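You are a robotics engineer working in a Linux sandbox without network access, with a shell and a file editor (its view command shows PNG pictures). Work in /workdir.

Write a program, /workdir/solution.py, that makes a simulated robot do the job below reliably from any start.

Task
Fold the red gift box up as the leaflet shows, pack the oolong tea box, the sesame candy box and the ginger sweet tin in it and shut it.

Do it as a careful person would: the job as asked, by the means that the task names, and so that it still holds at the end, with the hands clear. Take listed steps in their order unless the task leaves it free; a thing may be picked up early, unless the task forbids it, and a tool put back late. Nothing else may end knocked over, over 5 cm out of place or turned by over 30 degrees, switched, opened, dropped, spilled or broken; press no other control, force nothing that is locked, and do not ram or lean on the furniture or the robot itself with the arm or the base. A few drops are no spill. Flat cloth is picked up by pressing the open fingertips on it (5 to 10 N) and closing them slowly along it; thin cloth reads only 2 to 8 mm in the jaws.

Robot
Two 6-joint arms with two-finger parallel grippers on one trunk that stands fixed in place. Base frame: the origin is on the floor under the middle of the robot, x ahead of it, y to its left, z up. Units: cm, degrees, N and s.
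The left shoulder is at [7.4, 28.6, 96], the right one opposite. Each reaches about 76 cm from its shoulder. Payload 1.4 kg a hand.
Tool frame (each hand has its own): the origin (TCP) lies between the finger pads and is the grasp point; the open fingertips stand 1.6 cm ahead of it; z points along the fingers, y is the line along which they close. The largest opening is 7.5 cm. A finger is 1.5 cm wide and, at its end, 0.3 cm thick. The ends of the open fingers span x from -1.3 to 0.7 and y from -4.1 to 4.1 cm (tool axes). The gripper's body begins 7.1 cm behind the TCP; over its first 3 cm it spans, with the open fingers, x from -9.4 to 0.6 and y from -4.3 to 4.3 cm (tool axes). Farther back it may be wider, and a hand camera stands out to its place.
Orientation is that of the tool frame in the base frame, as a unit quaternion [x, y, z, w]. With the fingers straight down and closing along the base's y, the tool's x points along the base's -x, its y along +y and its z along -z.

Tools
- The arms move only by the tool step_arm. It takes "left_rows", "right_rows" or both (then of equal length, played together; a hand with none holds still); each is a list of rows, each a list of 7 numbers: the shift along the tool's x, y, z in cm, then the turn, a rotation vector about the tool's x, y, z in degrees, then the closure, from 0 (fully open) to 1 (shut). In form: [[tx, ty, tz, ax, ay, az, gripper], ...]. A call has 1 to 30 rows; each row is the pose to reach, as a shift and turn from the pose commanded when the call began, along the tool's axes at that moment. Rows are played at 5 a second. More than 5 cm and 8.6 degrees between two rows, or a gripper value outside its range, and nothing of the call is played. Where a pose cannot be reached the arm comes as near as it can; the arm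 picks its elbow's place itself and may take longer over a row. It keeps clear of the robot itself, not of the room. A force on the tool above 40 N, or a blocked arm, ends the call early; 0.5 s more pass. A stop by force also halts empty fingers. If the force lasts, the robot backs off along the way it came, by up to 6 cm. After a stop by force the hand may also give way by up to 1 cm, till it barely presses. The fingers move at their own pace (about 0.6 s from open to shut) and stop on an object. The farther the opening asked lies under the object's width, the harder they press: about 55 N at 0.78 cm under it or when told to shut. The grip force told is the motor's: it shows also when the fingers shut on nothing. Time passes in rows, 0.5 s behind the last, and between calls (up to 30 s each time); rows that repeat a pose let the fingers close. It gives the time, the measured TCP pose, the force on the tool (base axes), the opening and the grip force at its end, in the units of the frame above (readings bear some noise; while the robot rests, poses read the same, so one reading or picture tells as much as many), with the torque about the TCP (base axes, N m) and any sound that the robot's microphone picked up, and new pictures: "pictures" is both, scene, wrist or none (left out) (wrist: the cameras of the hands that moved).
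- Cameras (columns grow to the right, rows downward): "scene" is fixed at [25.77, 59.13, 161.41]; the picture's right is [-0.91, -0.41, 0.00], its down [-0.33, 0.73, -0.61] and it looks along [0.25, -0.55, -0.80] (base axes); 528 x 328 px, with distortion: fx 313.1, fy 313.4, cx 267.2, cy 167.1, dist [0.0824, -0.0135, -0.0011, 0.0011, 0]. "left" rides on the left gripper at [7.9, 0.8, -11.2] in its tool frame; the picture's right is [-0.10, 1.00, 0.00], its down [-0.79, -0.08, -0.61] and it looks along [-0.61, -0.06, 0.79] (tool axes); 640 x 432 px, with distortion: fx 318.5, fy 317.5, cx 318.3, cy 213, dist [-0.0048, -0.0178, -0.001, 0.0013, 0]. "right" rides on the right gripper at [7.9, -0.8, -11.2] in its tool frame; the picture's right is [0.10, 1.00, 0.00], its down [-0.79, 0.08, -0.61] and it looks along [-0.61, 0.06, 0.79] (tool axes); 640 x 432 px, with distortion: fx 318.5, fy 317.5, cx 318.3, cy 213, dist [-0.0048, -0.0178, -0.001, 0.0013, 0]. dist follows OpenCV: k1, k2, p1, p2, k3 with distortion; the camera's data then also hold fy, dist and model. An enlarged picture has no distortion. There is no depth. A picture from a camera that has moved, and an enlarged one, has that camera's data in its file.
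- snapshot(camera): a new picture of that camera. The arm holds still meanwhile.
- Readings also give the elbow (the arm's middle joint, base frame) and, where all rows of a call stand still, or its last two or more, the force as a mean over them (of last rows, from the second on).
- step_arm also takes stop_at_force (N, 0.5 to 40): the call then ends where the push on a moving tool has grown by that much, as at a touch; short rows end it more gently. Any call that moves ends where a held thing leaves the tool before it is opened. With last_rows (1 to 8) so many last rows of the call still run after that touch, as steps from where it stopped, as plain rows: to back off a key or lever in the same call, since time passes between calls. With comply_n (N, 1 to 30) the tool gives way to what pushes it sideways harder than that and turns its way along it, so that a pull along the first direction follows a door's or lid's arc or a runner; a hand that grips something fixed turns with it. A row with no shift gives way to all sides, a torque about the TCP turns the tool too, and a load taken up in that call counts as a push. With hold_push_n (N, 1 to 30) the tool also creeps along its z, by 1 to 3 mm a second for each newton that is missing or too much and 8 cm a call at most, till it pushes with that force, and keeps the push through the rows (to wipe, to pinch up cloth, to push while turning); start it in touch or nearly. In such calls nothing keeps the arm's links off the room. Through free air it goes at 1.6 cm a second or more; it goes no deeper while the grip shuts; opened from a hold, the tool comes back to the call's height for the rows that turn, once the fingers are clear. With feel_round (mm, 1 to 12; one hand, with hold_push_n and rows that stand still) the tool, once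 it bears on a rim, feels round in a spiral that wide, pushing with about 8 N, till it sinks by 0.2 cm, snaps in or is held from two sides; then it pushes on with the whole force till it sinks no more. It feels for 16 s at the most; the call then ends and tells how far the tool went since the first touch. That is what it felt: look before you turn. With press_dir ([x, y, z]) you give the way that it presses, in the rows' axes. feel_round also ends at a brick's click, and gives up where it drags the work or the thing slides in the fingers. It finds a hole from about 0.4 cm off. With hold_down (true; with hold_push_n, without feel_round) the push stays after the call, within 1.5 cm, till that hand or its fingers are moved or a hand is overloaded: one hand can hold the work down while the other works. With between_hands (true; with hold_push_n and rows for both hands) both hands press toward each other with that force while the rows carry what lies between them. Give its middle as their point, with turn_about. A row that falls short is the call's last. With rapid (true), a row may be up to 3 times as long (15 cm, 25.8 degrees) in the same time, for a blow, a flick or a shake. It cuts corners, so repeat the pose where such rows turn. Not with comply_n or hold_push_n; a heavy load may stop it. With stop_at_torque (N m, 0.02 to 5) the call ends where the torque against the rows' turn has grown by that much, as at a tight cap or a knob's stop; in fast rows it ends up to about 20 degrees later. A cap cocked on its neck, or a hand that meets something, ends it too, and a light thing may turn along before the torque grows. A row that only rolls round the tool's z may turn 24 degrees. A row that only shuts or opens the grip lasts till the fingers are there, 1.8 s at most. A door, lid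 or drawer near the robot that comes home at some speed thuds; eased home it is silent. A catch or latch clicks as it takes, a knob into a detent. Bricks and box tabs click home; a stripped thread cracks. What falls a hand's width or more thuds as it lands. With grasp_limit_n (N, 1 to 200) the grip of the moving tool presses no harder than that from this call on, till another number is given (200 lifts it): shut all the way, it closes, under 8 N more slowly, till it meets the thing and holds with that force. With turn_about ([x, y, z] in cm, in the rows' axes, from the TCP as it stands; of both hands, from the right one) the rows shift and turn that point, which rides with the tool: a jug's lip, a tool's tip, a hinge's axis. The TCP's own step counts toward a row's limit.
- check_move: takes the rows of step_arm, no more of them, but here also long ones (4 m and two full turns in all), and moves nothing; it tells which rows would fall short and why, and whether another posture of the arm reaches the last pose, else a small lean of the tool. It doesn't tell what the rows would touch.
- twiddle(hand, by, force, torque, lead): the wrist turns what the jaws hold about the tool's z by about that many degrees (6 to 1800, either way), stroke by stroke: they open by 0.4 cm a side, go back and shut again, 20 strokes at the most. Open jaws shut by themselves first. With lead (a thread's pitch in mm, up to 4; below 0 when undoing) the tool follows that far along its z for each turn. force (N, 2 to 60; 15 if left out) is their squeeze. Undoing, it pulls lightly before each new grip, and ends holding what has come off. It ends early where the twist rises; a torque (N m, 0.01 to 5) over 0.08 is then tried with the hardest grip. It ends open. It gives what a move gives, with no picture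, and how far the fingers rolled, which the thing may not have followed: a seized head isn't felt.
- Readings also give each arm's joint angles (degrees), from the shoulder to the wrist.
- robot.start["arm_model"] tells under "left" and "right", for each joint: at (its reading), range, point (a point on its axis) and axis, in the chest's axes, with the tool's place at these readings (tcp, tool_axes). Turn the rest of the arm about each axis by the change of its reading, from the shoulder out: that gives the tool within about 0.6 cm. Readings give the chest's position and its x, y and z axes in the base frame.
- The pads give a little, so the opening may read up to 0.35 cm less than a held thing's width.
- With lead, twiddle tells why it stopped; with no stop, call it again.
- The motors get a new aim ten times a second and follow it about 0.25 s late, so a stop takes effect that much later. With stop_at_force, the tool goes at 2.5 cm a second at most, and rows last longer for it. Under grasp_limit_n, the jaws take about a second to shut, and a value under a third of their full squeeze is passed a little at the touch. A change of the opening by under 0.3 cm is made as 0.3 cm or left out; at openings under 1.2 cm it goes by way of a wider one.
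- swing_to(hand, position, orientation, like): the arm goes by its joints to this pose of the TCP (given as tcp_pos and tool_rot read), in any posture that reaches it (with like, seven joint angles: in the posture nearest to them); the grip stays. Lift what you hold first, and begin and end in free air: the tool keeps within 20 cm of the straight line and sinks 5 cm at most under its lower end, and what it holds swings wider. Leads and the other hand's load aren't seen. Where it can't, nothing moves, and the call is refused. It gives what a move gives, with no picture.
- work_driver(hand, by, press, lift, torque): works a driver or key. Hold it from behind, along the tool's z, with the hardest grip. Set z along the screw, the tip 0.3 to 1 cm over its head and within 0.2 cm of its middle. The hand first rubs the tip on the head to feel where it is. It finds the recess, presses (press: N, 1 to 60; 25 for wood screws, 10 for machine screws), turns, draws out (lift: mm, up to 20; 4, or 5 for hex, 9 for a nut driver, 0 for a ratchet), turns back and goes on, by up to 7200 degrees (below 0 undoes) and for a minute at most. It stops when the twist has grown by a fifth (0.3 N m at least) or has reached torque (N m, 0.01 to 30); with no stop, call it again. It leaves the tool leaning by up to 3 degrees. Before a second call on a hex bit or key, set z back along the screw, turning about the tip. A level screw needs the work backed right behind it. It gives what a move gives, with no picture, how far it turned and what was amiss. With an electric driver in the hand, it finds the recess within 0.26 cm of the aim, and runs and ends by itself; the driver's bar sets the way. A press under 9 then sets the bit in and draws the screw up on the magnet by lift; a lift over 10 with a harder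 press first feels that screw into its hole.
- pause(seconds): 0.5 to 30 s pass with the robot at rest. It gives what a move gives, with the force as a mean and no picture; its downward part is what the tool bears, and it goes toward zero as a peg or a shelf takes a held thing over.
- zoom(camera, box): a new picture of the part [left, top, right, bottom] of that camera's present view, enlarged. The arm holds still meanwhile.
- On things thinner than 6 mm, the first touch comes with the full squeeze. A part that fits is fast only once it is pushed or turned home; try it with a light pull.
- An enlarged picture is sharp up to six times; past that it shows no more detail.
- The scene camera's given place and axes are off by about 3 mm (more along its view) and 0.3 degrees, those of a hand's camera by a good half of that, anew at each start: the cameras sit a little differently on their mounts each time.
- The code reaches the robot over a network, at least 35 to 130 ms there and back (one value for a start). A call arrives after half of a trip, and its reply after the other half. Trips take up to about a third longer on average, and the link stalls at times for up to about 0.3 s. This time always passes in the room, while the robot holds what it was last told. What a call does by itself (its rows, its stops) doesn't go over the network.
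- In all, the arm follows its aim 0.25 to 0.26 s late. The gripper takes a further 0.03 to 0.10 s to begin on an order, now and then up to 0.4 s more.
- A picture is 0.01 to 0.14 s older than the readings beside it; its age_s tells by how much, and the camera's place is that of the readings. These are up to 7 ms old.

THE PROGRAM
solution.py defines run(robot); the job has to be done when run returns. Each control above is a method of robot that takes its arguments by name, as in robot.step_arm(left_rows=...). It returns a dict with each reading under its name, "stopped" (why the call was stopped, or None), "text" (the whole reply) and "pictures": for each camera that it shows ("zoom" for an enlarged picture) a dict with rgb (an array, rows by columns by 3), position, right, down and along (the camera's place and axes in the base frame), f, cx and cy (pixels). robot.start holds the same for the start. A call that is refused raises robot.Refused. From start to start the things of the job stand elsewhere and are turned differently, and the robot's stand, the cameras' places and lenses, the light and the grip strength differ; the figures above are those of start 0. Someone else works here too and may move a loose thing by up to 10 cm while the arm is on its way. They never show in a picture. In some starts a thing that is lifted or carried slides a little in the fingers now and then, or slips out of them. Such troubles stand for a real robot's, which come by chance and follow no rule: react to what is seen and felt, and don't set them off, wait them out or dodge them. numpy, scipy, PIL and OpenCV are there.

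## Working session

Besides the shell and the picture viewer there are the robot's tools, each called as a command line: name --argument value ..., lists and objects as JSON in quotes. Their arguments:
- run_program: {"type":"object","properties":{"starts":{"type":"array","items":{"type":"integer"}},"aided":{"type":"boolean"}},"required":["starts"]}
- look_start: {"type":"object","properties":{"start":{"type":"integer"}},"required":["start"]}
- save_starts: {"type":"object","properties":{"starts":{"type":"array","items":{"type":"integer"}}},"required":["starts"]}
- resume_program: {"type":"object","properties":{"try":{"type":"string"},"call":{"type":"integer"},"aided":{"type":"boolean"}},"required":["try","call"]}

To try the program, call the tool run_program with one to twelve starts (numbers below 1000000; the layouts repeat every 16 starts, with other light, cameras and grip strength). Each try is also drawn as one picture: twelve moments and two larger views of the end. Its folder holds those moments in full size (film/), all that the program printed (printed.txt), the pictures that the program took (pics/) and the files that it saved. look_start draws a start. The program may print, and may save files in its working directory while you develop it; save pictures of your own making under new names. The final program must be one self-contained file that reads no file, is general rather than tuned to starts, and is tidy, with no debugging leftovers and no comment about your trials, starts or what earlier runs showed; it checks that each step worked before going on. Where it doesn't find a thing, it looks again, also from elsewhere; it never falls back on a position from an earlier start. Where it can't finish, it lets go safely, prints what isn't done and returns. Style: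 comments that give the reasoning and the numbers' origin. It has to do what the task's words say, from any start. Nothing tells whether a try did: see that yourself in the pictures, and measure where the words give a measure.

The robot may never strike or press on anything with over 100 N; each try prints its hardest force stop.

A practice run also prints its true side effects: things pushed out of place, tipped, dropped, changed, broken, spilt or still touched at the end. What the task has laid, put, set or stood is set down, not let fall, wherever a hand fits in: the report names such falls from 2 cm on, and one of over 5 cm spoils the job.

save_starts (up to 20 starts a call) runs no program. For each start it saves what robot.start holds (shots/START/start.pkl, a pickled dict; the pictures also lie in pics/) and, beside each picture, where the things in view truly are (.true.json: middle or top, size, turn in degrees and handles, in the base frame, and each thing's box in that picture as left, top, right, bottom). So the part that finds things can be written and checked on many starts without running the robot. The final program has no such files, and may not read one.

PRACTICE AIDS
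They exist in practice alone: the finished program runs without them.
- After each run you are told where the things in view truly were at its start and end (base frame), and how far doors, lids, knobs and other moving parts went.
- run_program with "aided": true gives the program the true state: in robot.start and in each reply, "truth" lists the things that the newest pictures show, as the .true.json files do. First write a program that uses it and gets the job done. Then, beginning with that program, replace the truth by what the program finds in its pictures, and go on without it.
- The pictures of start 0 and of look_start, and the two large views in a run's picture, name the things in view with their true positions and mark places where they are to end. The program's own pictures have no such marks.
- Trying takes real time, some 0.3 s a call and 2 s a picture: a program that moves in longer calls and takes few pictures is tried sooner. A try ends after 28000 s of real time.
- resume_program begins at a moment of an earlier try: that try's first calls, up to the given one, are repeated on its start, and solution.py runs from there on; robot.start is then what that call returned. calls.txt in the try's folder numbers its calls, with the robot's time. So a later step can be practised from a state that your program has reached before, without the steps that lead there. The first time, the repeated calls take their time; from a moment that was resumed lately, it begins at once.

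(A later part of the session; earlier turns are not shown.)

run_program --starts '[100,101,102,103,105,106,109,111,112,113,114,115]' --aided true

```text
start 100: the program ran to its end; ended at 1474 s after 965 calls; force stops 0; side effects: none; picture: runs/088_start100/film.png
truly, at the start (base frame, cm): red gift box middle [36.2, 15.2, 74.1], turned -87.0 degrees; oolong tea box middle [56.4, -20.7, 75.5], turned 97.0 degrees; red gift box inside top [36.6, 15.2, 74.3], turned -87.0 degrees; sesame candy box middle [48.9, -21.7, 75.3], turned 97.0 degrees; ginger sweet tin middle [41.2, -22.7, 75.3], turned 97.0 degrees; red gift box front wall middle [26.4, 14.6, 74.1], turned to 0.0 degrees (shut 90.0, open 0.0); red gift box back wall middle [46.0, 15.7, 74.1], turned to -0.0 degrees (shut 90.0, open 0.0); red gift box left outer wall middle [35.5, 28.9, 74.1], turned to 0.0 degrees (shut 90.0, open 0.0); gift tray middle [48.9, -21.7, 74.7], turned 97.0 degrees; red gift box left front ear middle [25.8, 27.5, 74.1], turned to -0.0 degrees (shut 90.0, open 0.0); red gift box right outer wall middle [36.9, 1.4, 74.1], turned to 0.0 degrees (shut 90.0, open 0.0); red gift box left back ear middle [45.2, 28.5, 74.1], turned to 0.0 degrees (shut 90.0, open 0.0); red gift box right inner wall middle [37.3, -6.0, 74.1], turned to 0.0 degrees (shut 90.0, open 0.0); red gift box left wall top middle [35.3, 32.6, 74.1], turned to 0.0 degrees (shut 90.0, open 0.0); red gift box right front ear middle [27.2, 1.8, 74.1], turned to -0.0 degrees (shut 90.0, open 0.0); red gift box right back ear middle [46.5, 2.8, 74.1], turned to 0.0 degrees (shut 90.0, open 0.0)
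truly, at the end (base frame, cm): red gift box middle [42.2, 12.0, 74.1], turned -91.0 degrees; red gift box left wall top middle [42.4, 22.0, 81.0], turned to 79.3 degrees (shut 90.0, open 0.0); red gift box left front ear middle [38.8, 22.1, 77.5], turned to 89.6 degrees (shut 90.0, open 0.0); red gift box left outer wall middle [42.4, 22.3, 77.6], turned to 89.7 degrees (shut 90.0, open 0.0); red gift box left inner wall middle [42.4, 21.6, 77.7], turned to 100.0 degrees (shut 90.0, open 0.0); red gift box left lid wing middle [42.4, 21.1, 78.2], turned to 91.9 degrees (shut 90.0, open 0.0); gift tray middle [49.2, -21.7, 74.7], turned 97.0 degrees; red gift box lid middle [42.2, 12.0, 80.7], turned to 91.2 degrees (shut 90.0, open 0.0); red gift box front wall middle [35.7, 12.1, 77.5], turned to 89.4 degrees (shut 90.0, open 0.0); red gift box tuck flap middle [36.1, 12.1, 77.4], turned to 88.4 degrees (shut 90.0, open 0.0); red gift box back wall middle [48.5, 11.9, 77.6], turned to 90.9 degrees (shut 90.0, open 0.0); red gift box right wall top middle [42.0, 2.0, 81.0], turned to 81.1 degrees (shut 90.0, open 0.0); red gift box right outer wall middle [42.0, 1.6, 77.6], turned to 89.7 degrees (shut 90.0, open 0.0); red gift box right inner wall middle [42.0, 2.4, 77.7], turned to 98.3 degrees (shut 90.0, open 0.0)
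truly, parts that move: red gift box front wall turns from 90 (shut) to 0 (open) degrees: 0 at the start, 0 to 144.7 on the way, 89.4 at the end; red gift box back wall turns from 90 (shut) to 0 (open) degrees: -0 at the start, -0 to 161.1 on the way, 90.9 at the end; red gift box left outer wall turns from 90 (shut) to 0 (open) degrees: 0 at the start, 0 to 90.5 on the way, 89.7 at the end; red gift box left front ear turns from 90 (shut) to 0 (open) degrees: -0 at the start, -23 to 147.4 on the way, 89.6 at the end; red gift box right outer wall turns from 90 (shut) to 0 (open) degrees: 0 at the start, -1.3 to 90.5 on the way, 89.7 at the end; red gift box left back ear turns from 90 (shut) to 0 (open) degrees: 0 at the start, -74.5 to 158.6 on the way, 89.6 at the end; red gift box right inner wall turns from 90 (shut) to 0 (open) degrees: 0 at the start, 0 to 129.5 on the way, 98.3 at the end; red gift box left wall top turns from 90 (shut) to 0 (open) degrees: 0 at the start, 0 to 81.1 on the way, 79.3 at the end
The box is folded, packed and shut.

start 101: the program ran to its end; ended at 1448 s after 953 calls; force stops 0; side effects: none; picture: runs/088_start101/film.png
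truly, at the start (base frame, cm): red gift box middle [40.8, 11.5, 74.1], turned -77.0 degrees; oolong tea box middle [40.5, -36.4, 75.5], turned 5.0 degrees; red gift box inside top [41.2, 11.6, 74.3], turned -77.0 degrees; sesame candy box middle [39.8, -28.9, 75.3], turned 5.0 degrees; ginger sweet tin middle [39.1, -21.1, 75.3], turned 5.0 degrees; red gift box front wall middle [31.3, 9.3, 74.1], turned to 0.0 degrees (shut 90.0, open 0.0); red gift box right front ear middle [34.3, -3.2, 74.1], turned to -0.0 degrees (shut 90.0, open 0.0); red gift box left front ear middle [28.5, 21.8, 74.1], turned to -0.0 degrees (shut 90.0, open 0.0); red gift box right outer wall middle [43.9, -1.9, 74.1], turned to 0.0 degrees (shut 90.0, open 0.0); gift tray middle [39.8, -28.9, 74.7], turned 5.0 degrees; red gift box left outer wall middle [37.7, 24.9, 74.1], turned to 0.0 degrees (shut 90.0, open 0.0); red gift box right wall top middle [44.7, -5.6, 74.1], turned to 0.0 degrees (shut 90.0, open 0.0); red gift box right inner wall middle [45.6, -9.1, 74.1], turned to 0.0 degrees (shut 90.0, open 0.0); red gift box left wall top middle [36.8, 28.5, 74.1], turned to 0.0 degrees (shut 90.0, open 0.0); red gift box back wall middle [50.3, 13.7, 74.1], turned to -0.0 degrees (shut 90.0, open 0.0); red gift box right back ear middle [53.1, 1.1, 74.1], turned to 0.0 degrees (shut 90.0, open 0.0)
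truly, at the end (base frame, cm): red gift box middle [40.9, 11.6, 74.1], turned -90.0 degrees; gift tray middle [39.8, -28.8, 74.7], turned 5.0 degrees; red gift box left wall top middle [41.0, 21.6, 81.0], turned to 89.3 degrees (shut 90.0, open 0.0); red gift box left outer wall middle [41.0, 21.9, 77.6], turned to 89.6 degrees (shut 90.0, open 0.0); red gift box left lid wing middle [41.1, 20.7, 78.2], turned to 90.6 degrees (shut 90.0, open 0.0); red gift box lid middle [41.0, 11.6, 80.7], turned to 91.5 degrees (shut 90.0, open 0.0); red gift box front wall middle [34.5, 11.6, 77.5], turned to 89.4 degrees (shut 90.0, open 0.0); red gift box tuck flap middle [34.8, 11.6, 77.4], turned to 88.1 degrees (shut 90.0, open 0.0); red gift box right wall top middle [40.9, 1.6, 81.0], turned to 89.6 degrees (shut 90.0, open 0.0); red gift box back wall middle [47.3, 11.5, 77.6], turned to 90.6 degrees (shut 90.0, open 0.0); red gift box right outer wall middle [40.9, 1.2, 77.6], turned to 89.6 degrees (shut 90.0, open 0.0); red gift box right inner wall middle [40.9, 1.9, 77.6], turned to 89.8 degrees (shut 90.0, open 0.0); red gift box right lid wing middle [41.0, 2.4, 78.2], turned to 90.4 degrees (shut 90.0, open 0.0)
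truly, parts that move: red gift box front wall turns from 90 (shut) to 0 (open) degrees: 0 at the start, 0 to 143.1 on the way, 89.4 at the end; red gift box right front ear turns from 90 (shut) to 0 (open) degrees: -0 at the start, -18.4 to 152.2 on the way, 89.6 at the end; red gift box left front ear turns from 90 (shut) to 0 (open) degrees: -0 at the start, -18.4 to 150.4 on the way, 89.6 at the end; red gift box right outer wall turns from 90 (shut) to 0 (open) degrees: 0 at the start, -1.9 to 90.5 on the way, 89.6 at the end; red gift box left outer wall turns from 90 (shut) to 0 (open) degrees: 0 at the start, 0 to 90.4 on the way, 89.6 at the end; red gift box right wall top turns from 90 (shut) to 0 (open) degrees: 0 at the start, -0.1 to 99.2 on the way, 89.6 at the end; red gift box right inner wall turns from 90 (shut) to 0 (open) degrees: 0 at the start, 0 to 111 on the way, 89.8 at the end; red gift box left wall top turns from 90 (shut) to 0 (open) degrees: 0 at the start, 0 to 98.7 on the way, 89.3 at the end
The box is folded, packed and shut.

start 102: the program ran to its end; ended at 1703 s after 1025 calls; force stops 1, the hardest at 40 N; side effects: none; picture: runs/088_start102/film.png
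truly, at the start (base frame, cm): red gift box middle [37.0, 29.0, 74.1], turned -52.0 degrees; oolong tea box middle [58.6, -10.9, 75.5], turned 132.0 degrees; red gift box inside top [37.3, 29.2, 74.3], turned -52.0 degrees; sesame candy box middle [52.9, -16.0, 75.3], turned 132.0 degrees; ginger sweet tin middle [47.1, -21.2, 75.3], turned 132.0 degrees; red gift box right front ear middle [37.4, 12.9, 74.1], turned to -0.0 degrees (shut 90.0, open 0.0); red gift box front wall middle [29.3, 22.9, 74.1], turned to 0.0 degrees (shut 90.0, open 0.0); red gift box right outer wall middle [45.5, 18.2, 74.1], turned to 0.0 degrees (shut 90.0, open 0.0); red gift box right wall top middle [47.8, 15.2, 74.1], turned to 0.0 degrees (shut 90.0, open 0.0); red gift box right inner wall middle [50.1, 12.4, 74.1], turned to 0.0 degrees (shut 90.0, open 0.0); red gift box right back ear middle [52.5, 24.9, 74.1], turned to 0.0 degrees (shut 90.0, open 0.0); red gift box back wall middle [44.7, 35.0, 74.1], turned to -0.0 degrees (shut 90.0, open 0.0); red gift box left front ear middle [21.4, 33.1, 74.1], turned to -0.0 degrees (shut 90.0, open 0.0); red gift box left outer wall middle [28.4, 39.8, 74.1], turned to 0.0 degrees (shut 90.0, open 0.0); red gift box left wall top middle [26.1, 42.7, 74.1], turned to 0.0 degrees (shut 90.0, open 0.0); red gift box left back ear middle [36.6, 45.1, 74.1], turned to 0.0 degrees (shut 90.0, open 0.0)
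truly, at the end (base frame, cm): red gift box middle [39.1, 11.3, 74.1], turned -92.0 degrees; red gift box lid middle [39.2, 11.3, 80.7], turned to 91.5 degrees (shut 90.0, open 0.0); red gift box front wall middle [32.7, 11.6, 77.5], turned to 89.4 degrees (shut 90.0, open 0.0); red gift box tuck flap middle [33.0, 11.6, 77.4], turned to 88.1 degrees (shut 90.0, open 0.0); gift tray middle [53.4, -15.7, 74.7], turned 132.0 degrees; red gift box right wall top middle [38.7, 1.3, 81.0], turned to 82.8 degrees (shut 90.0, open 0.0); red gift box back wall middle [45.5, 11.1, 77.6], turned to 90.6 degrees (shut 90.0, open 0.0); red gift box right outer wall middle [38.7, 1.0, 77.6], turned to 89.6 degrees (shut 90.0, open 0.0); red gift box right inner wall middle [38.7, 1.7, 77.7], turned to 96.5 degrees (shut 90.0, open 0.0); red gift box right lid wing middle [38.9, 2.2, 78.2], turned to 91.0 degrees (shut 90.0, open 0.0)
truly, parts that move: red gift box right front ear turns from 90 (shut) to 0 (open) degrees: -0 at the start, -21.2 to 157.7 on the way, 89.6 at the end; red gift box front wall turns from 90 (shut) to 0 (open) degrees: 0 at the start, 0 to 144.1 on the way, 89.4 at the end; red gift box right outer wall turns from 90 (shut) to 0 (open) degrees: 0 at the start, 0 to 91 on the way, 89.6 at the end; red gift box right wall top turns from 90 (shut) to 0 (open) degrees: 0 at the start, 0 to 99.3 on the way, 82.8 at the end; red gift box right inner wall turns from 90 (shut) to 0 (open) degrees: 0 at the start, 0 to 111.3 on the way, 96.5 at the end; red gift box right back ear turns from 90 (shut) to 0 (open) degrees: 0 at the start, -51 to 152.9 on the way, 89.6 at the end; red gift box back wall turns from 90 (shut) to 0 (open) degrees: -0 at the start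, -0 to 153.9 on the way, 90.6 at the end; red gift box left front ear turns from 90 (shut) to 0 (open) degrees: -0 at the start, -21.2 to 156.9 on the way, 89.6 at the end
The box is folded, packed and shut.

start 103: the program ran to its end; ended at 1683 s after 1056 calls; force stops 0; side effects: none; picture: runs/088_start103/film.png
truly, at the start (base frame, cm): red gift box middle [42.9, 9.0, 74.1], turned -133.0 degrees; oolong tea box middle [44.4, -20.3, 75.5], turned 133.0 degrees; red gift box inside top [43.1, 8.8, 74.3], turned -133.0 degrees; sesame candy box middle [38.8, -25.5, 75.3], turned 133.0 degrees; ginger sweet tin middle [33.2, -30.9, 75.3], turned 133.0 degrees; gift tray middle [38.8, -25.5, 74.7], turned 133.0 degrees; red gift box right front ear middle [27.0, 6.2, 74.1], turned to -0.0 degrees (shut 90.0, open 0.0); red gift box right outer wall middle [33.5, -1.0, 74.1], turned to 0.0 degrees (shut 90.0, open 0.0); red gift box right wall top middle [30.9, -3.8, 74.1], turned to 0.0 degrees (shut 90.0, open 0.0); red gift box right inner wall middle [28.4, -6.4, 74.1], turned to 0.0 degrees (shut 90.0, open 0.0); red gift box right back ear middle [41.1, -7.0, 74.1], turned to 0.0 degrees (shut 90.0, open 0.0); red gift box right lid wing middle [49.1, -12.9, 74.1], turned to 0.0 degrees (shut 90.0, open 0.0); red gift box front wall middle [35.7, 15.7, 74.1], turned to 0.0 degrees (shut 90.0, open 0.0); red gift box back wall middle [50.0, 2.3, 74.1], turned to -0.0 degrees (shut 90.0, open 0.0); red gift box lid middle [57.1, -4.2, 74.1], turned to 0.0 degrees (shut 90.0, open 0.0); red gift box left front ear middle [44.6, 25.0, 74.1], turned to -0.0 degrees (shut 90.0, open 0.0)
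truly, at the end (base frame, cm): red gift box middle [40.2, 11.8, 74.1], turned -91.0 degrees; gift tray middle [38.7, -25.2, 74.7], turned 135.0 degrees; red gift box left wall top middle [40.5, 21.8, 81.0], turned to 79.5 degrees (shut 90.0, open 0.0); red gift box left outer wall middle [40.5, 22.1, 77.6], turned to 89.7 degrees (shut 90.0, open 0.0); red gift box left inner wall middle [40.5, 21.4, 77.7], turned to 99.8 degrees (shut 90.0, open 0.0); red gift box left lid wing middle [40.5, 21.0, 78.2], turned to 89.9 degrees (shut 90.0, open 0.0); red gift box lid middle [40.3, 11.8, 80.7], turned to 91.5 degrees (shut 90.0, open 0.0); red gift box front wall middle [33.8, 11.9, 77.5], turned to 89.4 degrees (shut 90.0, open 0.0); red gift box tuck flap middle [34.1, 11.9, 77.4], turned to 88.1 degrees (shut 90.0, open 0.0); red gift box back wall middle [46.6, 11.6, 77.6], turned to 90.6 degrees (shut 90.0, open 0.0); red gift box right wall top middle [40.0, 1.8, 81.0], turned to 84.9 degrees (shut 90.0, open 0.0); red gift box right front ear middle [36.4, 1.9, 77.5], turned to 89.6 degrees (shut 90.0, open 0.0); red gift box right outer wall middle [39.9, 1.4, 77.6], turned to 89.6 degrees (shut 90.0, open 0.0); red gift box right inner wall middle [40.0, 2.1, 77.7], turned to 94.5 degrees (shut 90.0, open 0.0); red gift box right lid wing middle [40.1, 2.6, 78.2], turned to 90.5 degrees (shut 90.0, open 0.0)
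truly, parts that move: red gift box right front ear turns from 90 (shut) to 0 (open) degrees: -0 at the start, -18.1 to 152.8 on the way, 89.6 at the end; red gift box right outer wall turns from 90 (shut) to 0 (open) degrees: 0 at the start, 0 to 90.5 on the way, 89.6 at the end; red gift box right wall top turns from 90 (shut) to 0 (open) degrees: 0 at the start, -0.1 to 87 on the way, 84.9 at the end; red gift box right inner wall turns from 90 (shut) to 0 (open) degrees: 0 at the start, 0 to 137.9 on the way, 94.5 at the end; red gift box right back ear turns from 90 (shut) to 0 (open) degrees: 0 at the start, -74.9 to 152.1 on the way, 89.6 at the end; red gift box right lid wing turns from 90 (shut) to 0 (open) degrees: 0 at the start, -2.9 to 151.2 on the way, 90.5 at the end; red gift box front wall turns from 90 (shut) to 0 (open) degrees: 0 at the start, 0 to 143 on the way, 89.4 at the end; red gift box back wall turns from 90 (shut) to 0 (open) degrees: -0 at the start, -0 to 161.2 on the way, 90.6 at the end
The box is folded, packed and shut.

start 105: the program ran to its end; ended at 1507 s after 986 calls; force stops 0; side effects: none; picture: runs/088_start105/film.png
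truly, at the start (base frame, cm): red gift box middle [43.3, 26.1, 74.1], turned -74.0 degrees; oolong tea box middle [45.5, -22.7, 75.5], turned 48.0 degrees; red gift box inside top [43.7, 26.2, 74.3], turned -74.0 degrees; sesame candy box middle [39.8, -17.7, 75.3], turned 48.0 degrees; ginger sweet tin middle [34.0, -12.5, 75.3], turned 48.0 degrees; red gift box front wall middle [33.9, 23.5, 74.1], turned to 0.0 degrees (shut 90.0, open 0.0); red gift box right front ear middle [37.5, 11.1, 74.1], turned to -0.0 degrees (shut 90.0, open 0.0); red gift box right outer wall middle [47.0, 12.9, 74.1], turned to 0.0 degrees (shut 90.0, open 0.0); red gift box left front ear middle [30.5, 35.9, 74.1], turned to -0.0 degrees (shut 90.0, open 0.0); red gift box right wall top middle [48.0, 9.3, 74.1], turned to 0.0 degrees (shut 90.0, open 0.0); red gift box left outer wall middle [39.6, 39.3, 74.1], turned to 0.0 degrees (shut 90.0, open 0.0); red gift box back wall middle [52.7, 28.8, 74.1], turned to -0.0 degrees (shut 90.0, open 0.0); red gift box right inner wall middle [49.0, 5.7, 74.1], turned to 0.0 degrees (shut 90.0, open 0.0); red gift box right back ear middle [56.1, 16.3, 74.1], turned to 0.0 degrees (shut 90.0, open 0.0); red gift box left wall top middle [38.6, 42.9, 74.1], turned to 0.0 degrees (shut 90.0, open 0.0); red gift box left back ear middle [49.1, 41.1, 74.1], turned to 0.0 degrees (shut 90.0, open 0.0)
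truly, at the end (base frame, cm): red gift box middle [41.1, 10.9, 74.1], turned -92.0 degrees; red gift box left wall top middle [41.4, 20.9, 81.0], turned to 89.7 degrees (shut 90.0, open 0.0); red gift box left front ear middle [37.8, 21.0, 77.5], turned to 89.6 degrees (shut 90.0, open 0.0); gift tray middle [40.2, -17.5, 74.7], turned 47.0 degrees; red gift box left outer wall middle [41.4, 21.2, 77.6], turned to 89.6 degrees (shut 90.0, open 0.0); red gift box left lid wing middle [41.4, 20.0, 78.2], turned to 91.7 degrees (shut 90.0, open 0.0); red gift box lid middle [41.2, 10.9, 80.7], turned to 91.5 degrees (shut 90.0, open 0.0); red gift box front wall middle [34.6, 11.1, 77.5], turned to 89.4 degrees (shut 90.0, open 0.0); red gift box tuck flap middle [35.0, 11.1, 77.4], turned to 88.1 degrees (shut 90.0, open 0.0); red gift box right wall top middle [40.8, 0.9, 81.0], turned to 79.9 degrees (shut 90.0, open 0.0); red gift box back wall middle [47.4, 10.7, 77.6], turned to 90.6 degrees (shut 90.0, open 0.0); red gift box right outer wall middle [40.8, 0.6, 77.6], turned to 89.7 degrees (shut 90.0, open 0.0); red gift box right inner wall middle [40.8, 1.3, 77.7], turned to 99.4 degrees (shut 90.0, open 0.0)
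truly, parts that move: red gift box front wall turns from 90 (shut) to 0 (open) degrees: 0 at the start, 0 to 142.6 on the way, 89.4 at the end; red gift box right front ear turns from 90 (shut) to 0 (open) degrees: -0 at the start, -17.1 to 155.4 on the way, 89.6 at the end; red gift box right outer wall turns from 90 (shut) to 0 (open) degrees: 0 at the start, 0 to 90.5 on the way, 89.7 at the end; red gift box left front ear turns from 90 (shut) to 0 (open) degrees: -0 at the start, -17.1 to 157.6 on the way, 89.6 at the end; red gift box right wall top turns from 90 (shut) to 0 (open) degrees: 0 at the start, -0.1 to 81.7 on the way, 79.9 at the end; red gift box left outer wall turns from 90 (shut) to 0 (open) degrees: 0 at the start, 0 to 90.5 on the way, 89.6 at the end; red gift box back wall turns from 90 (shut) to 0 (open) degrees: -0 at the start, -0 to 154.1 on the way, 90.6 at the end; red gift box right inner wall turns from 90 (shut) to 0 (open) degrees: 0 at the start, 0 to 134.6 on the way, 99.4 at the end
The box is folded, packed and shut.

start 106: the program ran to its end; ended at 1533 s after 1009 calls; force stops 1, the hardest at 41 N; side effects: none; picture: runs/088_start106/film.png
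truly, at the start (base frame, cm): red gift box middle [39.3, 20.8, 74.1], turned -57.0 degrees; oolong tea box middle [33.8, -34.1, 75.5], turned 5.0 degrees; red gift box inside top [39.7, 21.0, 74.3], turned -57.0 degrees; sesame candy box middle [33.2, -26.5, 75.3], turned 5.0 degrees; ginger sweet tin middle [32.5, -18.7, 75.3], turned 5.0 degrees; red gift box front wall middle [31.2, 15.5, 74.1], turned to 0.0 degrees (shut 90.0, open 0.0); red gift box right front ear middle [38.3, 4.7, 74.1], turned to -0.0 degrees (shut 90.0, open 0.0); red gift box right outer wall middle [46.8, 9.3, 74.1], turned to 0.0 degrees (shut 90.0, open 0.0); red gift box left front ear middle [24.2, 26.3, 74.1], turned to -0.0 degrees (shut 90.0, open 0.0); red gift box right wall top middle [48.9, 6.2, 74.1], turned to 0.0 degrees (shut 90.0, open 0.0); red gift box left outer wall middle [31.8, 32.3, 74.1], turned to 0.0 degrees (shut 90.0, open 0.0); red gift box right inner wall middle [50.9, 3.1, 74.1], turned to 0.0 degrees (shut 90.0, open 0.0); red gift box back wall middle [47.6, 26.2, 74.1], turned to -0.0 degrees (shut 90.0, open 0.0); gift tray middle [33.2, -26.5, 74.7], turned 5.0 degrees; red gift box right back ear middle [54.5, 15.3, 74.1], turned to 0.0 degrees (shut 90.0, open 0.0); red gift box left wall top middle [29.8, 35.5, 74.1], turned to 0.0 degrees (shut 90.0, open 0.0)
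truly, at the end (base frame, cm): red gift box middle [41.2, 10.8, 74.1], turned -92.0 degrees; gift tray middle [32.9, -27.0, 74.7], turned 6.0 degrees; red gift box left wall top middle [41.5, 20.8, 81.0], turned to 79.0 degrees (shut 90.0, open 0.0); red gift box left outer wall middle [41.5, 21.2, 77.6], turned to 89.7 degrees (shut 90.0, open 0.0); red gift box left inner wall middle [41.5, 20.5, 77.7], turned to 100.3 degrees (shut 90.0, open 0.0); red gift box lid middle [41.2, 10.8, 80.7], turned to 91.1 degrees (shut 90.0, open 0.0); red gift box front wall middle [34.7, 11.0, 77.5], turned to 89.4 degrees (shut 90.0, open 0.0); red gift box tuck flap middle [35.0, 11.0, 77.4], turned to 88.5 degrees (shut 90.0, open 0.0); red gift box right wall top middle [40.9, 0.8, 81.0], turned to 83.0 degrees (shut 90.0, open 0.0); red gift box right outer wall middle [40.8, 0.5, 77.6], turned to 89.6 degrees (shut 90.0, open 0.0); red gift box back wall middle [47.5, 10.6, 77.6], turned to 91.0 degrees (shut 90.0, open 0.0); red gift box right inner wall middle [40.9, 1.2, 77.7], turned to 96.4 degrees (shut 90.0, open 0.0); red gift box right lid wing middle [40.9, 1.7, 78.2], turned to 91.1 degrees (shut 90.0, open 0.0)
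truly, parts that move: red gift box front wall turns from 90 (shut) to 0 (open) degrees: 0 at the start, -0.1 to 144.9 on the way, 89.4 at the end; red gift box right front ear turns from 90 (shut) to 0 (open) degrees: -0 at the start, -23.5 to 160.8 on the way, 89.6 at the end; red gift box right outer wall turns from 90 (shut) to 0 (open) degrees: 0 at the start, 0 to 90.5 on the way, 89.6 at the end; red gift box left front ear turns from 90 (shut) to 0 (open) degrees: -0 at the start, -23.5 to 152.4 on the way, 89.6 at the end; red gift box right wall top turns from 90 (shut) to 0 (open) degrees: 0 at the start, -0.1 to 85 on the way, 83 at the end; red gift box left outer wall turns from 90 (shut) to 0 (open) degrees: 0 at the start, 0 to 90.5 on the way, 89.7 at the end; red gift box right inner wall turns from 90 (shut) to 0 (open) degrees: 0 at the start, 0 to 136.8 on the way, 96.4 at the end; red gift box back wall turns from 90 (shut) to 0 (open) degrees: -0 at the start, -0 to 158.8 on the way, 91 at the end
The box is folded, packed and shut.

start 109: the program ran to its end; ended at 1622 s after 1076 calls; force stops 0; side effects: none; picture: runs/088_start109/film.png
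truly, at the start (base frame, cm): red gift box middle [48.8, 13.0, 74.1], turned -32.0 degrees; oolong tea box middle [35.1, -15.4, 75.5], turned -95.0 degrees; red gift box inside top [49.0, 13.3, 74.3], turned -32.0 degrees; sesame candy box middle [42.7, -16.0, 75.3], turned -95.0 degrees; ginger sweet tin middle [50.5, -16.6, 75.3], turned -95.0 degrees; red gift box left front ear middle [32.8, 11.6, 74.1], turned to -0.0 degrees (shut 90.0, open 0.0); red gift box left outer wall middle [37.1, 20.2, 74.1], turned to 0.0 degrees (shut 90.0, open 0.0); red gift box left wall top middle [34.0, 22.2, 74.1], turned to 0.0 degrees (shut 90.0, open 0.0); red gift box left inner wall middle [30.8, 24.1, 74.1], turned to 0.0 degrees (shut 90.0, open 0.0); red gift box front wall middle [43.7, 4.7, 74.1], turned to 0.0 degrees (shut 90.0, open 0.0); red gift box left back ear middle [43.0, 28.0, 74.1], turned to 0.0 degrees (shut 90.0, open 0.0); red gift box back wall middle [54.0, 21.3, 74.1], turned to -0.0 degrees (shut 90.0, open 0.0); red gift box right front ear middle [54.6, -2.0, 74.1], turned to -0.0 degrees (shut 90.0, open 0.0); red gift box left lid wing middle [49.1, 35.8, 74.1], turned to 0.0 degrees (shut 90.0, open 0.0); red gift box right outer wall middle [60.5, 5.7, 74.1], turned to 0.0 degrees (shut 90.0, open 0.0); gift tray middle [42.7, -16.0, 74.7], turned -95.0 degrees
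truly, at the end (base frame, cm): red gift box middle [42.4, 10.8, 74.1], turned -96.0 degrees; red gift box left wall top middle [43.4, 20.7, 81.0], turned to 87.4 degrees (shut 90.0, open 0.0); red gift box left outer wall middle [43.4, 21.1, 77.6], turned to 89.6 degrees (shut 90.0, open 0.0); red gift box left inner wall middle [43.3, 20.4, 77.6], turned to 92.0 degrees (shut 90.0, open 0.0); gift tray middle [42.7, -16.0, 74.7], turned -95.0 degrees; red gift box front wall middle [36.0, 11.4, 77.5], turned to 89.4 degrees (shut 90.0, open 0.0); red gift box tuck flap middle [36.3, 11.4, 77.4], turned to 88.1 degrees (shut 90.0, open 0.0); red gift box lid middle [42.5, 10.8, 80.7], turned to 91.5 degrees (shut 90.0, open 0.0); red gift box right wall top middle [41.4, 0.8, 81.0], turned to 89.7 degrees (shut 90.0, open 0.0); red gift box right front ear middle [37.9, 1.2, 77.5], turned to 89.6 degrees (shut 90.0, open 0.0); red gift box right outer wall middle [41.4, 0.5, 77.6], turned to 89.6 degrees (shut 90.0, open 0.0); red gift box right inner wall middle [41.5, 1.2, 77.6], turned to 89.7 degrees (shut 90.0, open 0.0); red gift box back wall middle [48.7, 10.2, 77.6], turned to 90.6 degrees (shut 90.0, open 0.0); red gift box right lid wing middle [41.6, 1.8, 78.2], turned to 94.8 degrees (shut 90.0, open 0.0)
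truly, parts that move: red gift box left front ear turns from 90 (shut) to 0 (open) degrees: -0 at the start, -24.3 to 172 on the way, 89.6 at the end; red gift box left outer wall turns from 90 (shut) to 0 (open) degrees: 0 at the start, 0 to 90.5 on the way, 89.6 at the end; red gift box left wall top turns from 90 (shut) to 0 (open) degrees: 0 at the start, -1.5 to 98.1 on the way, 87.4 at the end; red gift box left inner wall turns from 90 (shut) to 0 (open) degrees: 0 at the start, 0 to 110.7 on the way, 92 at the end; red gift box front wall turns from 90 (shut) to 0 (open) degrees: 0 at the start, 0 to 145.2 on the way, 89.4 at the end; red gift box left back ear turns from 90 (shut) to 0 (open) degrees: 0 at the start, -73.5 to 157.2 on the way, 89.6 at the end; red gift box back wall turns from 90 (shut) to 0 (open) degrees: -0 at the start, -0 to 160.8 on the way, 90.6 at the end; red gift box right front ear turns from 90 (shut) to 0 (open) degrees: -0 at the start, -24.3 to 155.6 on the way, 89.6 at the end
The box is folded, packed and shut.

start 111: the program ran to its end; ended at 1439 s after 874 calls; force stops 0; side effects: none; picture: runs/088_start111/film.png
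truly, at the start (base frame, cm): red gift box middle [48.7, 10.7, 74.1], turned 4.0 degrees; oolong tea box middle [50.7, -26.2, 75.5], turned 30.0 degrees; red gift box inside top [48.7, 11.1, 74.3], turned 4.0 degrees; sesame candy box middle [46.9, -19.7, 75.3], turned 30.0 degrees; ginger sweet tin middle [43.0, -12.9, 75.3], turned 30.0 degrees; red gift box left inner wall middle [27.6, 9.2, 74.1], turned to 0.0 degrees (shut 90.0, open 0.0); red gift box left wall top middle [31.3, 9.5, 74.1], turned to 0.0 degrees (shut 90.0, open 0.0); red gift box left outer wall middle [35.0, 9.7, 74.1], turned to 0.0 degrees (shut 90.0, open 0.0); red gift box left back ear middle [35.2, 19.4, 74.1], turned to 0.0 degrees (shut 90.0, open 0.0); red gift box left front ear middle [36.6, 0.2, 74.1], turned to -0.0 degrees (shut 90.0, open 0.0); red gift box left lid wing middle [35.6, 29.4, 74.1], turned to 0.0 degrees (shut 90.0, open 0.0); red gift box back wall middle [48.0, 20.5, 74.1], turned to -0.0 degrees (shut 90.0, open 0.0); red gift box front wall middle [49.4, 1.0, 74.1], turned to 0.0 degrees (shut 90.0, open 0.0); red gift box lid middle [47.3, 30.1, 74.1], turned to 0.0 degrees (shut 90.0, open 0.0)
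truly, at the end (base frame, cm): red gift box middle [39.3, 10.9, 74.1], turned -92.0 degrees; red gift box left wall top middle [39.6, 21.0, 81.0], turned to 87.9 degrees (shut 90.0, open 0.0); red gift box left outer wall middle [39.6, 21.3, 77.6], turned to 89.6 degrees (shut 90.0, open 0.0); red gift box left lid wing middle [39.7, 20.1, 78.2], turned to 91.0 degrees (shut 90.0, open 0.0); gift tray middle [47.0, -19.8, 74.7], turned 30.0 degrees; red gift box lid middle [39.3, 10.9, 80.7], turned to 91.5 degrees (shut 90.0, open 0.0); red gift box front wall middle [32.8, 11.2, 77.5], turned to 89.4 degrees (shut 90.0, open 0.0); red gift box tuck flap middle [33.1, 11.2, 77.4], turned to 88.1 degrees (shut 90.0, open 0.0); red gift box right wall top middle [38.9, 0.9, 81.0], turned to 82.4 degrees (shut 90.0, open 0.0); red gift box back wall middle [45.6, 10.7, 77.6], turned to 90.6 degrees (shut 90.0, open 0.0); red gift box right outer wall middle [38.9, 0.6, 77.6], turned to 89.6 degrees (shut 90.0, open 0.0); red gift box right front ear middle [35.3, 1.1, 77.5], turned to 89.6 degrees (shut 90.0, open 0.0); red gift box right inner wall middle [38.9, 1.3, 77.7], turned to 97.0 degrees (shut 90.0, open 0.0); red gift box right lid wing middle [39.0, 1.8, 78.2], turned to 90.7 degrees (shut 90.0, open 0.0)
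truly, parts that move: red gift box left inner wall turns from 90 (shut) to 0 (open) degrees: 0 at the start, 0 to 105.9 on the way, 91.4 at the end; red gift box left wall top turns from 90 (shut) to 0 (open) degrees: 0 at the start, 0 to 99.2 on the way, 87.9 at the end; red gift box left outer wall turns from 90 (shut) to 0 (open) degrees: 0 at the start, 0 to 90.4 on the way, 89.6 at the end; red gift box left back ear turns from 90 (shut) to 0 (open) degrees: 0 at the start, -55.4 to 158.1 on the way, 89.6 at the end; red gift box left front ear turns from 90 (shut) to 0 (open) degrees: -0 at the start, -24.7 to 147.4 on the way, 89.6 at the end; red gift box left lid wing turns from 90 (shut) to 0 (open) degrees: 0 at the start, 0 to 152.1 on the way, 91 at the end; red gift box back wall turns from 90 (shut) to 0 (open) degrees: -0 at the start, -0 to 155.4 on the way, 90.6 at the end; red gift box front wall turns from 90 (shut) to 0 (open) degrees: 0 at the start, -0.1 to 145.3 on the way, 89.4 at the end
The box is folded, packed and shut.

start 112: the program ran to its end; ended at 1435 s after 880 calls; force stops 0; side effects: none; picture: runs/088_start112/film.png
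truly, at the start (base frame, cm): red gift box middle [48.0, 7.3, 74.1], turned -5.0 degrees; oolong tea box middle [54.4, -26.2, 75.5], turned 125.0 degrees; red gift box inside top [48.1, 7.7, 74.3], turned -5.0 degrees; sesame candy box middle [48.2, -30.6, 75.3], turned 125.0 degrees; ginger sweet tin middle [41.9, -35.1, 75.3], turned 125.0 degrees; red gift box left inner wall middle [27.0, 9.4, 74.1], turned to 0.0 degrees (shut 90.0, open 0.0); red gift box left wall top middle [30.6, 9.0, 74.1], turned to 0.0 degrees (shut 90.0, open 0.0); red gift box left front ear middle [34.3, -1.1, 74.1], turned to -0.0 degrees (shut 90.0, open 0.0); red gift box left outer wall middle [34.4, 8.7, 74.1], turned to 0.0 degrees (shut 90.0, open 0.0); red gift box left back ear middle [36.2, 18.2, 74.1], turned to 0.0 degrees (shut 90.0, open 0.0); red gift box front wall middle [47.1, -2.4, 74.1], turned to 0.0 degrees (shut 90.0, open 0.0); gift tray middle [48.2, -30.6, 74.7], turned 125.0 degrees; red gift box back wall middle [49.0, 17.1, 74.1], turned to -0.0 degrees (shut 90.0, open 0.0); red gift box left lid wing middle [38.2, 27.9, 74.1], turned to 0.0 degrees (shut 90.0, open 0.0); red gift box lid middle [49.9, 26.7, 74.1], turned to 0.0 degrees (shut 90.0, open 0.0); red gift box right front ear middle [59.9, -3.5, 74.1], turned to -0.0 degrees (shut 90.0, open 0.0)
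truly, at the end (base frame, cm): red gift box middle [40.9, 11.3, 74.1], turned -92.0 degrees; red gift box left wall top middle [41.3, 21.3, 81.0], turned to 84.3 degrees (shut 90.0, open 0.0); red gift box left outer wall middle [41.3, 21.7, 77.6], turned to 89.6 degrees (shut 90.0, open 0.0); red gift box left lid wing middle [41.3, 20.5, 78.2], turned to 90.0 degrees (shut 90.0, open 0.0); red gift box left inner wall middle [41.3, 21.0, 77.7], turned to 95.0 degrees (shut 90.0, open 0.0); gift tray middle [48.2, -30.6, 74.7], turned 125.0 degrees; red gift box lid middle [41.0, 11.3, 80.7], turned to 91.4 degrees (shut 90.0, open 0.0); red gift box front wall middle [34.5, 11.6, 77.5], turned to 89.4 degrees (shut 90.0, open 0.0); red gift box tuck flap middle [34.8, 11.5, 77.4], turned to 88.2 degrees (shut 90.0, open 0.0); red gift box right wall top middle [40.6, 1.3, 81.0], turned to 88.7 degrees (shut 90.0, open 0.0); red gift box back wall middle [47.3, 11.1, 77.6], turned to 90.7 degrees (shut 90.0, open 0.0); red gift box right front ear middle [37.0, 1.4, 77.5], turned to 89.6 degrees (shut 90.0, open 0.0); red gift box right outer wall middle [40.6, 1.0, 77.6], turned to 89.6 degrees (shut 90.0, open 0.0); red gift box right inner wall middle [40.6, 1.7, 77.6], turned to 90.7 degrees (shut 90.0, open 0.0); red gift box right lid wing middle [40.7, 2.2, 78.2], turned to 91.8 degrees (shut 90.0, open 0.0)
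truly, parts that move: red gift box left inner wall turns from 90 (shut) to 0 (open) degrees: 0 at the start, 0 to 110.7 on the way, 95 at the end; red gift box left wall top turns from 90 (shut) to 0 (open) degrees: 0 at the start, 0 to 98.9 on the way, 84.3 at the end; red gift box left front ear turns from 90 (shut) to 0 (open) degrees: -0 at the start, -19.4 to 147.8 on the way, 89.6 at the end; red gift box left outer wall turns from 90 (shut) to 0 (open) degrees: 0 at the start, 0 to 90.4 on the way, 89.6 at the end; red gift box left back ear turns from 90 (shut) to 0 (open) degrees: 0 at the start, -49.5 to 156.4 on the way, 89.6 at the end; red gift box front wall turns from 90 (shut) to 0 (open) degrees: 0 at the start, 0 to 143.4 on the way, 89.4 at the end; red gift box back wall turns from 90 (shut) to 0 (open) degrees: -0 at the start, -0 to 153.6 on the way, 90.7 at the end; red gift box left lid wing turns from 90 (shut) to 0 (open) degrees: 0 at the start, 0 to 150.5 on the way, 90 at the end
The box is folded, packed and shut.

start 113: the program ran to its end; ended at 1888 s after 1182 calls; force stops 2, the hardest at 43 N; side effects: none; picture: runs/088_start113/film.png
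truly, at the start (base frame, cm): red gift box middle [33.3, 17.7, 74.1], turned -101.0 degrees; oolong tea box middle [49.1, -23.4, 75.5], turned 18.0 degrees; red gift box inside top [33.6, 17.6, 74.3], turned -101.0 degrees; sesame candy box middle [46.8, -16.1, 75.3], turned 18.0 degrees; ginger sweet tin middle [44.4, -8.7, 75.3], turned 18.0 degrees; red gift box front wall middle [23.7, 19.6, 74.1], turned to 0.0 degrees (shut 90.0, open 0.0); red gift box right outer wall middle [30.6, 4.2, 74.1], turned to 0.0 degrees (shut 90.0, open 0.0); red gift box right front ear middle [21.3, 6.9, 74.1], turned to -0.0 degrees (shut 90.0, open 0.0); red gift box back wall middle [42.9, 15.8, 74.1], turned to -0.0 degrees (shut 90.0, open 0.0); red gift box right wall top middle [29.9, 0.5, 74.1], turned to 0.0 degrees (shut 90.0, open 0.0); red gift box left front ear middle [26.3, 32.2, 74.1], turned to -0.0 degrees (shut 90.0, open 0.0); red gift box left outer wall middle [35.9, 31.2, 74.1], turned to 0.0 degrees (shut 90.0, open 0.0); red gift box right back ear middle [40.3, 3.2, 74.1], turned to 0.0 degrees (shut 90.0, open 0.0); red gift box right inner wall middle [29.2, -3.1, 74.1], turned to 0.0 degrees (shut 90.0, open 0.0); red gift box left wall top middle [36.6, 34.8, 74.1], turned to 0.0 degrees (shut 90.0, open 0.0); red gift box left back ear middle [45.2, 28.4, 74.1], turned to 0.0 degrees (shut 90.0, open 0.0)
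truly, at the end (base frame, cm): red gift box middle [36.3, 12.1, 74.1], turned -91.0 degrees; ginger sweet tin middle [34.5, 7.2, 75.2], turned 37.0 degrees; red gift box left wall top middle [36.6, 22.1, 81.0], turned to 89.2 degrees (shut 90.0, open 0.0); gift tray middle [46.8, -16.1, 74.7], turned 18.0 degrees; red gift box lid middle [36.4, 12.1, 81.7], turned to 82.9 degrees (shut 90.0, open 0.0); red gift box tuck flap middle [30.2, 12.2, 79.3], turned to 95.9 degrees (shut 90.0, open 0.0); red gift box front wall middle [29.9, 12.2, 77.5], turned to 89.4 degrees (shut 90.0, open 0.0); red gift box back wall middle [42.7, 11.9, 77.6], turned to 90.6 degrees (shut 90.0, open 0.0); red gift box right wall top middle [36.1, 2.1, 81.0], turned to 89.0 degrees (shut 90.0, open 0.0); red gift box right outer wall middle [36.1, 1.7, 77.6], turned to 89.6 degrees (shut 90.0, open 0.0); red gift box right front ear middle [32.5, 2.2, 77.5], turned to 89.6 degrees (shut 90.0, open 0.0); red gift box right lid wing middle [35.8, 3.0, 79.1], turned to 91.3 degrees (shut 90.0, open 0.0)
truly, parts that move: red gift box front wall turns from 90 (shut) to 0 (open) degrees: 0 at the start, 0 to 140.1 on the way, 89.4 at the end; red gift box right outer wall turns from 90 (shut) to 0 (open) degrees: 0 at the start, 0 to 90.4 on the way, 89.6 at the end; red gift box right front ear turns from 90 (shut) to 0 (open) degrees: -0 at the start, -10.7 to 153.2 on the way, 89.6 at the end; red gift box back wall turns from 90 (shut) to 0 (open) degrees: -0 at the start, -0 to 160.5 on the way, 90.6 at the end; red gift box right wall top turns from 90 (shut) to 0 (open) degrees: 0 at the start, -0.1 to 94.4 on the way, 89 at the end; red gift box left front ear turns from 90 (shut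) to 0 (open) degrees: -0 at the start, -10.7 to 146.6 on the way, 89.6 at the end; red gift box left outer wall turns from 90 (shut) to 0 (open) degrees: 0 at the start, 0 to 90.4 on the way, 89.6 at the end; red gift box right back ear turns from 90 (shut) to 0 (open) degrees: 0 at the start, -72.6 to 152.5 on the way, 89.6 at the end
The box is folded, packed and shut.

start 114: the program ran to its end; ended at 1798 s after 1121 calls; force stops 3, the hardest at 40 N; side effects: none; picture: runs/088_start114/film.png
truly, at the start (base frame, cm): red gift box middle [37.0, 13.0, 74.1], turned -45.0 degrees; oolong tea box middle [40.7, -19.0, 75.5], turned -164.0 degrees; red gift box inside top [37.3, 13.3, 74.3], turned -45.0 degrees; sesame candy box middle [42.8, -26.3, 75.3], turned -164.0 degrees; ginger sweet tin middle [44.9, -33.8, 75.3], turned -164.0 degrees; red gift box front wall middle [30.1, 6.2, 74.1], turned to 0.0 degrees (shut 90.0, open 0.0); gift tray middle [42.8, -26.3, 74.7], turned -164.0 degrees; red gift box left front ear middle [21.1, 15.4, 74.1], turned to -0.0 degrees (shut 90.0, open 0.0); red gift box right front ear middle [39.2, -2.9, 74.1], turned to -0.0 degrees (shut 90.0, open 0.0); red gift box left outer wall middle [27.4, 22.8, 74.1], turned to 0.0 degrees (shut 90.0, open 0.0); red gift box right outer wall middle [46.7, 3.3, 74.1], turned to 0.0 degrees (shut 90.0, open 0.0); red gift box left wall top middle [24.7, 25.5, 74.1], turned to 0.0 degrees (shut 90.0, open 0.0); red gift box back wall middle [44.0, 19.9, 74.1], turned to -0.0 degrees (shut 90.0, open 0.0); red gift box right wall top middle [49.3, 0.6, 74.1], turned to 0.0 degrees (shut 90.0, open 0.0); red gift box left inner wall middle [22.1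, 28.1, 74.1], turned to 0.0 degrees (shut 90.0, open 0.0); red gift box left back ear middle [34.8, 29.0, 74.1], turned to 0.0 degrees (shut 90.0, open 0.0)
truly, at the end (base frame, cm): red gift box middle [44.5, 10.1, 74.1], turned -91.0 degrees; gift tray middle [42.8, -26.1, 74.7], turned -164.0 degrees; red gift box left wall top middle [44.8, 20.1, 81.0], turned to 83.8 degrees (shut 90.0, open 0.0); red gift box left outer wall middle [44.8, 20.4, 77.6], turned to 89.6 degrees (shut 90.0, open 0.0); red gift box left lid wing middle [44.9, 19.3, 78.2], turned to 89.8 degrees (shut 90.0, open 0.0); red gift box left inner wall middle [44.8, 19.7, 77.7], turned to 95.6 degrees (shut 90.0, open 0.0); red gift box front wall middle [38.1, 10.2, 77.5], turned to 89.4 degrees (shut 90.0, open 0.0); red gift box tuck flap middle [38.4, 10.2, 77.4], turned to 88.2 degrees (shut 90.0, open 0.0); red gift box lid middle [44.6, 10.0, 80.7], turned to 91.4 degrees (shut 90.0, open 0.0); red gift box right wall top middle [44.3, 0.0, 81.0], turned to 80.6 degrees (shut 90.0, open 0.0); red gift box right outer wall middle [44.3, -0.3, 77.6], turned to 89.7 degrees (shut 90.0, open 0.0); red gift box right inner wall middle [44.3, 0.4, 77.7], turned to 98.7 degrees (shut 90.0, open 0.0); red gift box right lid wing middle [44.4, 1.0, 78.2], turned to 93.3 degrees (shut 90.0, open 0.0); red gift box back wall middle [50.9, 9.9, 77.6], turned to 90.8 degrees (shut 90.0, open 0.0)
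truly, parts that move: red gift box front wall turns from 90 (shut) to 0 (open) degrees: 0 at the start, -0.1 to 144.1 on the way, 89.4 at the end; red gift box left front ear turns from 90 (shut) to 0 (open) degrees: -0 at the start, -21.3 to 147 on the way, 89.6 at the end; red gift box right front ear turns from 90 (shut) to 0 (open) degrees: -0 at the start, -21.3 to 153.7 on the way, 89.6 at the end; red gift box left outer wall turns from 90 (shut) to 0 (open) degrees: 0 at the start, 0 to 90.4 on the way, 89.6 at the end; red gift box right outer wall turns from 90 (shut) to 0 (open) degrees: 0 at the start, 0 to 90.5 on the way, 89.7 at the end; red gift box left wall top turns from 90 (shut) to 0 (open) degrees: 0 at the start, 0 to 98.8 on the way, 83.8 at the end; red gift box back wall turns from 90 (shut) to 0 (open) degrees: -0 at the start, -0 to 159.7 on the way, 90.8 at the end; red gift box right wall top turns from 90 (shut) to 0 (open) degrees: 0 at the start, 0 to 82.9 on the way, 80.6 at the end
The box is folded, packed and shut.

start 115: the program ran to its end; ended at 1125 s after 673 calls; force stops 2, the hardest at 46 N; side effects: none; picture: runs/088_start115/film.png
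truly, at the start (base frame, cm): red gift box middle [49.9, 13.1, 74.1], turned 10.0 degrees; oolong tea box middle [56.5, -9.6, 75.5], turned 102.0 degrees; red gift box inside top [49.8, 13.5, 74.3], turned 10.0 degrees; sesame candy box middle [49.0, -11.2, 75.3], turned 102.0 degrees; ginger sweet tin middle [41.4, -12.7, 75.3], turned 102.0 degrees; red gift box left inner wall middle [29.1, 9.3, 74.1], turned to 0.0 degrees (shut 90.0, open 0.0); red gift box left wall top middle [32.7, 10.0, 74.1], turned to 0.0 degrees (shut 90.0, open 0.0); red gift box left back ear middle [35.5, 20.3, 74.1], turned to 0.0 degrees (shut 90.0, open 0.0); red gift box left outer wall middle [36.4, 10.7, 74.1], turned to 0.0 degrees (shut 90.0, open 0.0); red gift box left lid wing middle [34.9, 30.2, 74.1], turned to 0.0 degrees (shut 90.0, open 0.0); red gift box left front ear middle [38.9, 1.3, 74.1], turned to -0.0 degrees (shut 90.0, open 0.0); red gift box back wall middle [48.1, 22.8, 74.1], turned to -0.0 degrees (shut 90.0, open 0.0); red gift box lid middle [46.4, 32.2, 74.1], turned to 0.0 degrees (shut 90.0, open 0.0); red gift box front wall middle [51.6, 3.5, 74.1], turned to 0.0 degrees (shut 90.0, open 0.0); red gift box tuck flap middle [44.8, 41.4, 74.1], turned to -0.0 degrees (shut 90.0, open 0.0); gift tray middle [49.0, -11.2, 74.7], turned 102.0 degrees
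truly, at the end (base frame, cm): red gift box middle [42.5, 10.6, 74.1], turned -90.0 degrees; oolong tea box middle [56.5, -9.6, 75.5], turned 102.0 degrees; red gift box inside top [42.9, 10.6, 74.3], turned -90.0 degrees; sesame candy box middle [49.0, -11.2, 75.3], turned 102.0 degrees; ginger sweet tin middle [41.4, -12.7, 75.3], turned 102.0 degrees; red gift box left lid wing middle [48.4, 22.3, 87.3], turned to 1.4 degrees (shut 90.0, open 0.0); red gift box left wall top middle [42.4, 20.6, 81.0], turned to 88.2 degrees (shut 90.0, open 0.0); red gift box left front ear middle [38.9, 20.6, 77.4], turned to 89.6 degrees (shut 90.0, open 0.0); red gift box left outer wall middle [42.4, 20.9, 77.6], turned to 89.6 degrees (shut 90.0, open 0.0); red gift box left inner wall middle [42.4, 20.2, 77.6], turned to 91.2 degrees (shut 90.0, open 0.0); red gift box left back ear middle [45.9, 20.6, 77.4], turned to 89.6 degrees (shut 90.0, open 0.0); red gift box tuck flap middle [47.8, 10.6, 96.4], turned to 2.3 degrees (shut 90.0, open 0.0); red gift box lid middle [48.5, 10.6, 87.2], turned to 2.4 degrees (shut 90.0, open 0.0); red gift box front wall middle [36.1, 10.6, 77.5], turned to 90.3 degrees (shut 90.0, open 0.0); gift tray middle [49.0, -11.2, 74.7], turned 102.0 degrees; red gift box right lid wing middle [48.5, -1.2, 87.3], turned to -0.2 degrees (shut 90.0, open 0.0)
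truly, parts that move: red gift box left inner wall turns from 90 (shut) to 0 (open) degrees: 0 at the start, 0 to 109.5 on the way, 91.2 at the end; red gift box left wall top turns from 90 (shut) to 0 (open) degrees: 0 at the start, -0.1 to 98.4 on the way, 88.2 at the end; red gift box left back ear turns from 90 (shut) to 0 (open) degrees: 0 at the start, -71.5 to 158.2 on the way, 89.6 at the end; red gift box left outer wall turns from 90 (shut) to 0 (open) degrees: 0 at the start, 0 to 90.4 on the way, 89.6 at the end; red gift box left lid wing turns from 90 (shut) to 0 (open) degrees: 0 at the start, 0 to 1.4 on the way, 1.4 at the end; red gift box left front ear turns from 90 (shut) to 0 (open) degrees: -0 at the start, -18.6 to 147 on the way, 89.6 at the end; red gift box back wall turns from 90 (shut) to 0 (open) degrees: -0 at the start, -0 to 160.2 on the way, 90.6 at the end; red gift box lid turns from 90 (shut) to 0 (open) degrees: 0 at the start, -41 to 27.2 on the way, 2.4 at the end
Giving up: the tuck flap does not stay folded. Not done: fold the lid's tuck flap; set the box ready for packing; pack the oolong tea box; pack the sesame candy box; pack the ginger sweet tin; set the things clear of the lid's wings; fold the lid's left wing; fold the lid's right wing; shut the lid.
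```

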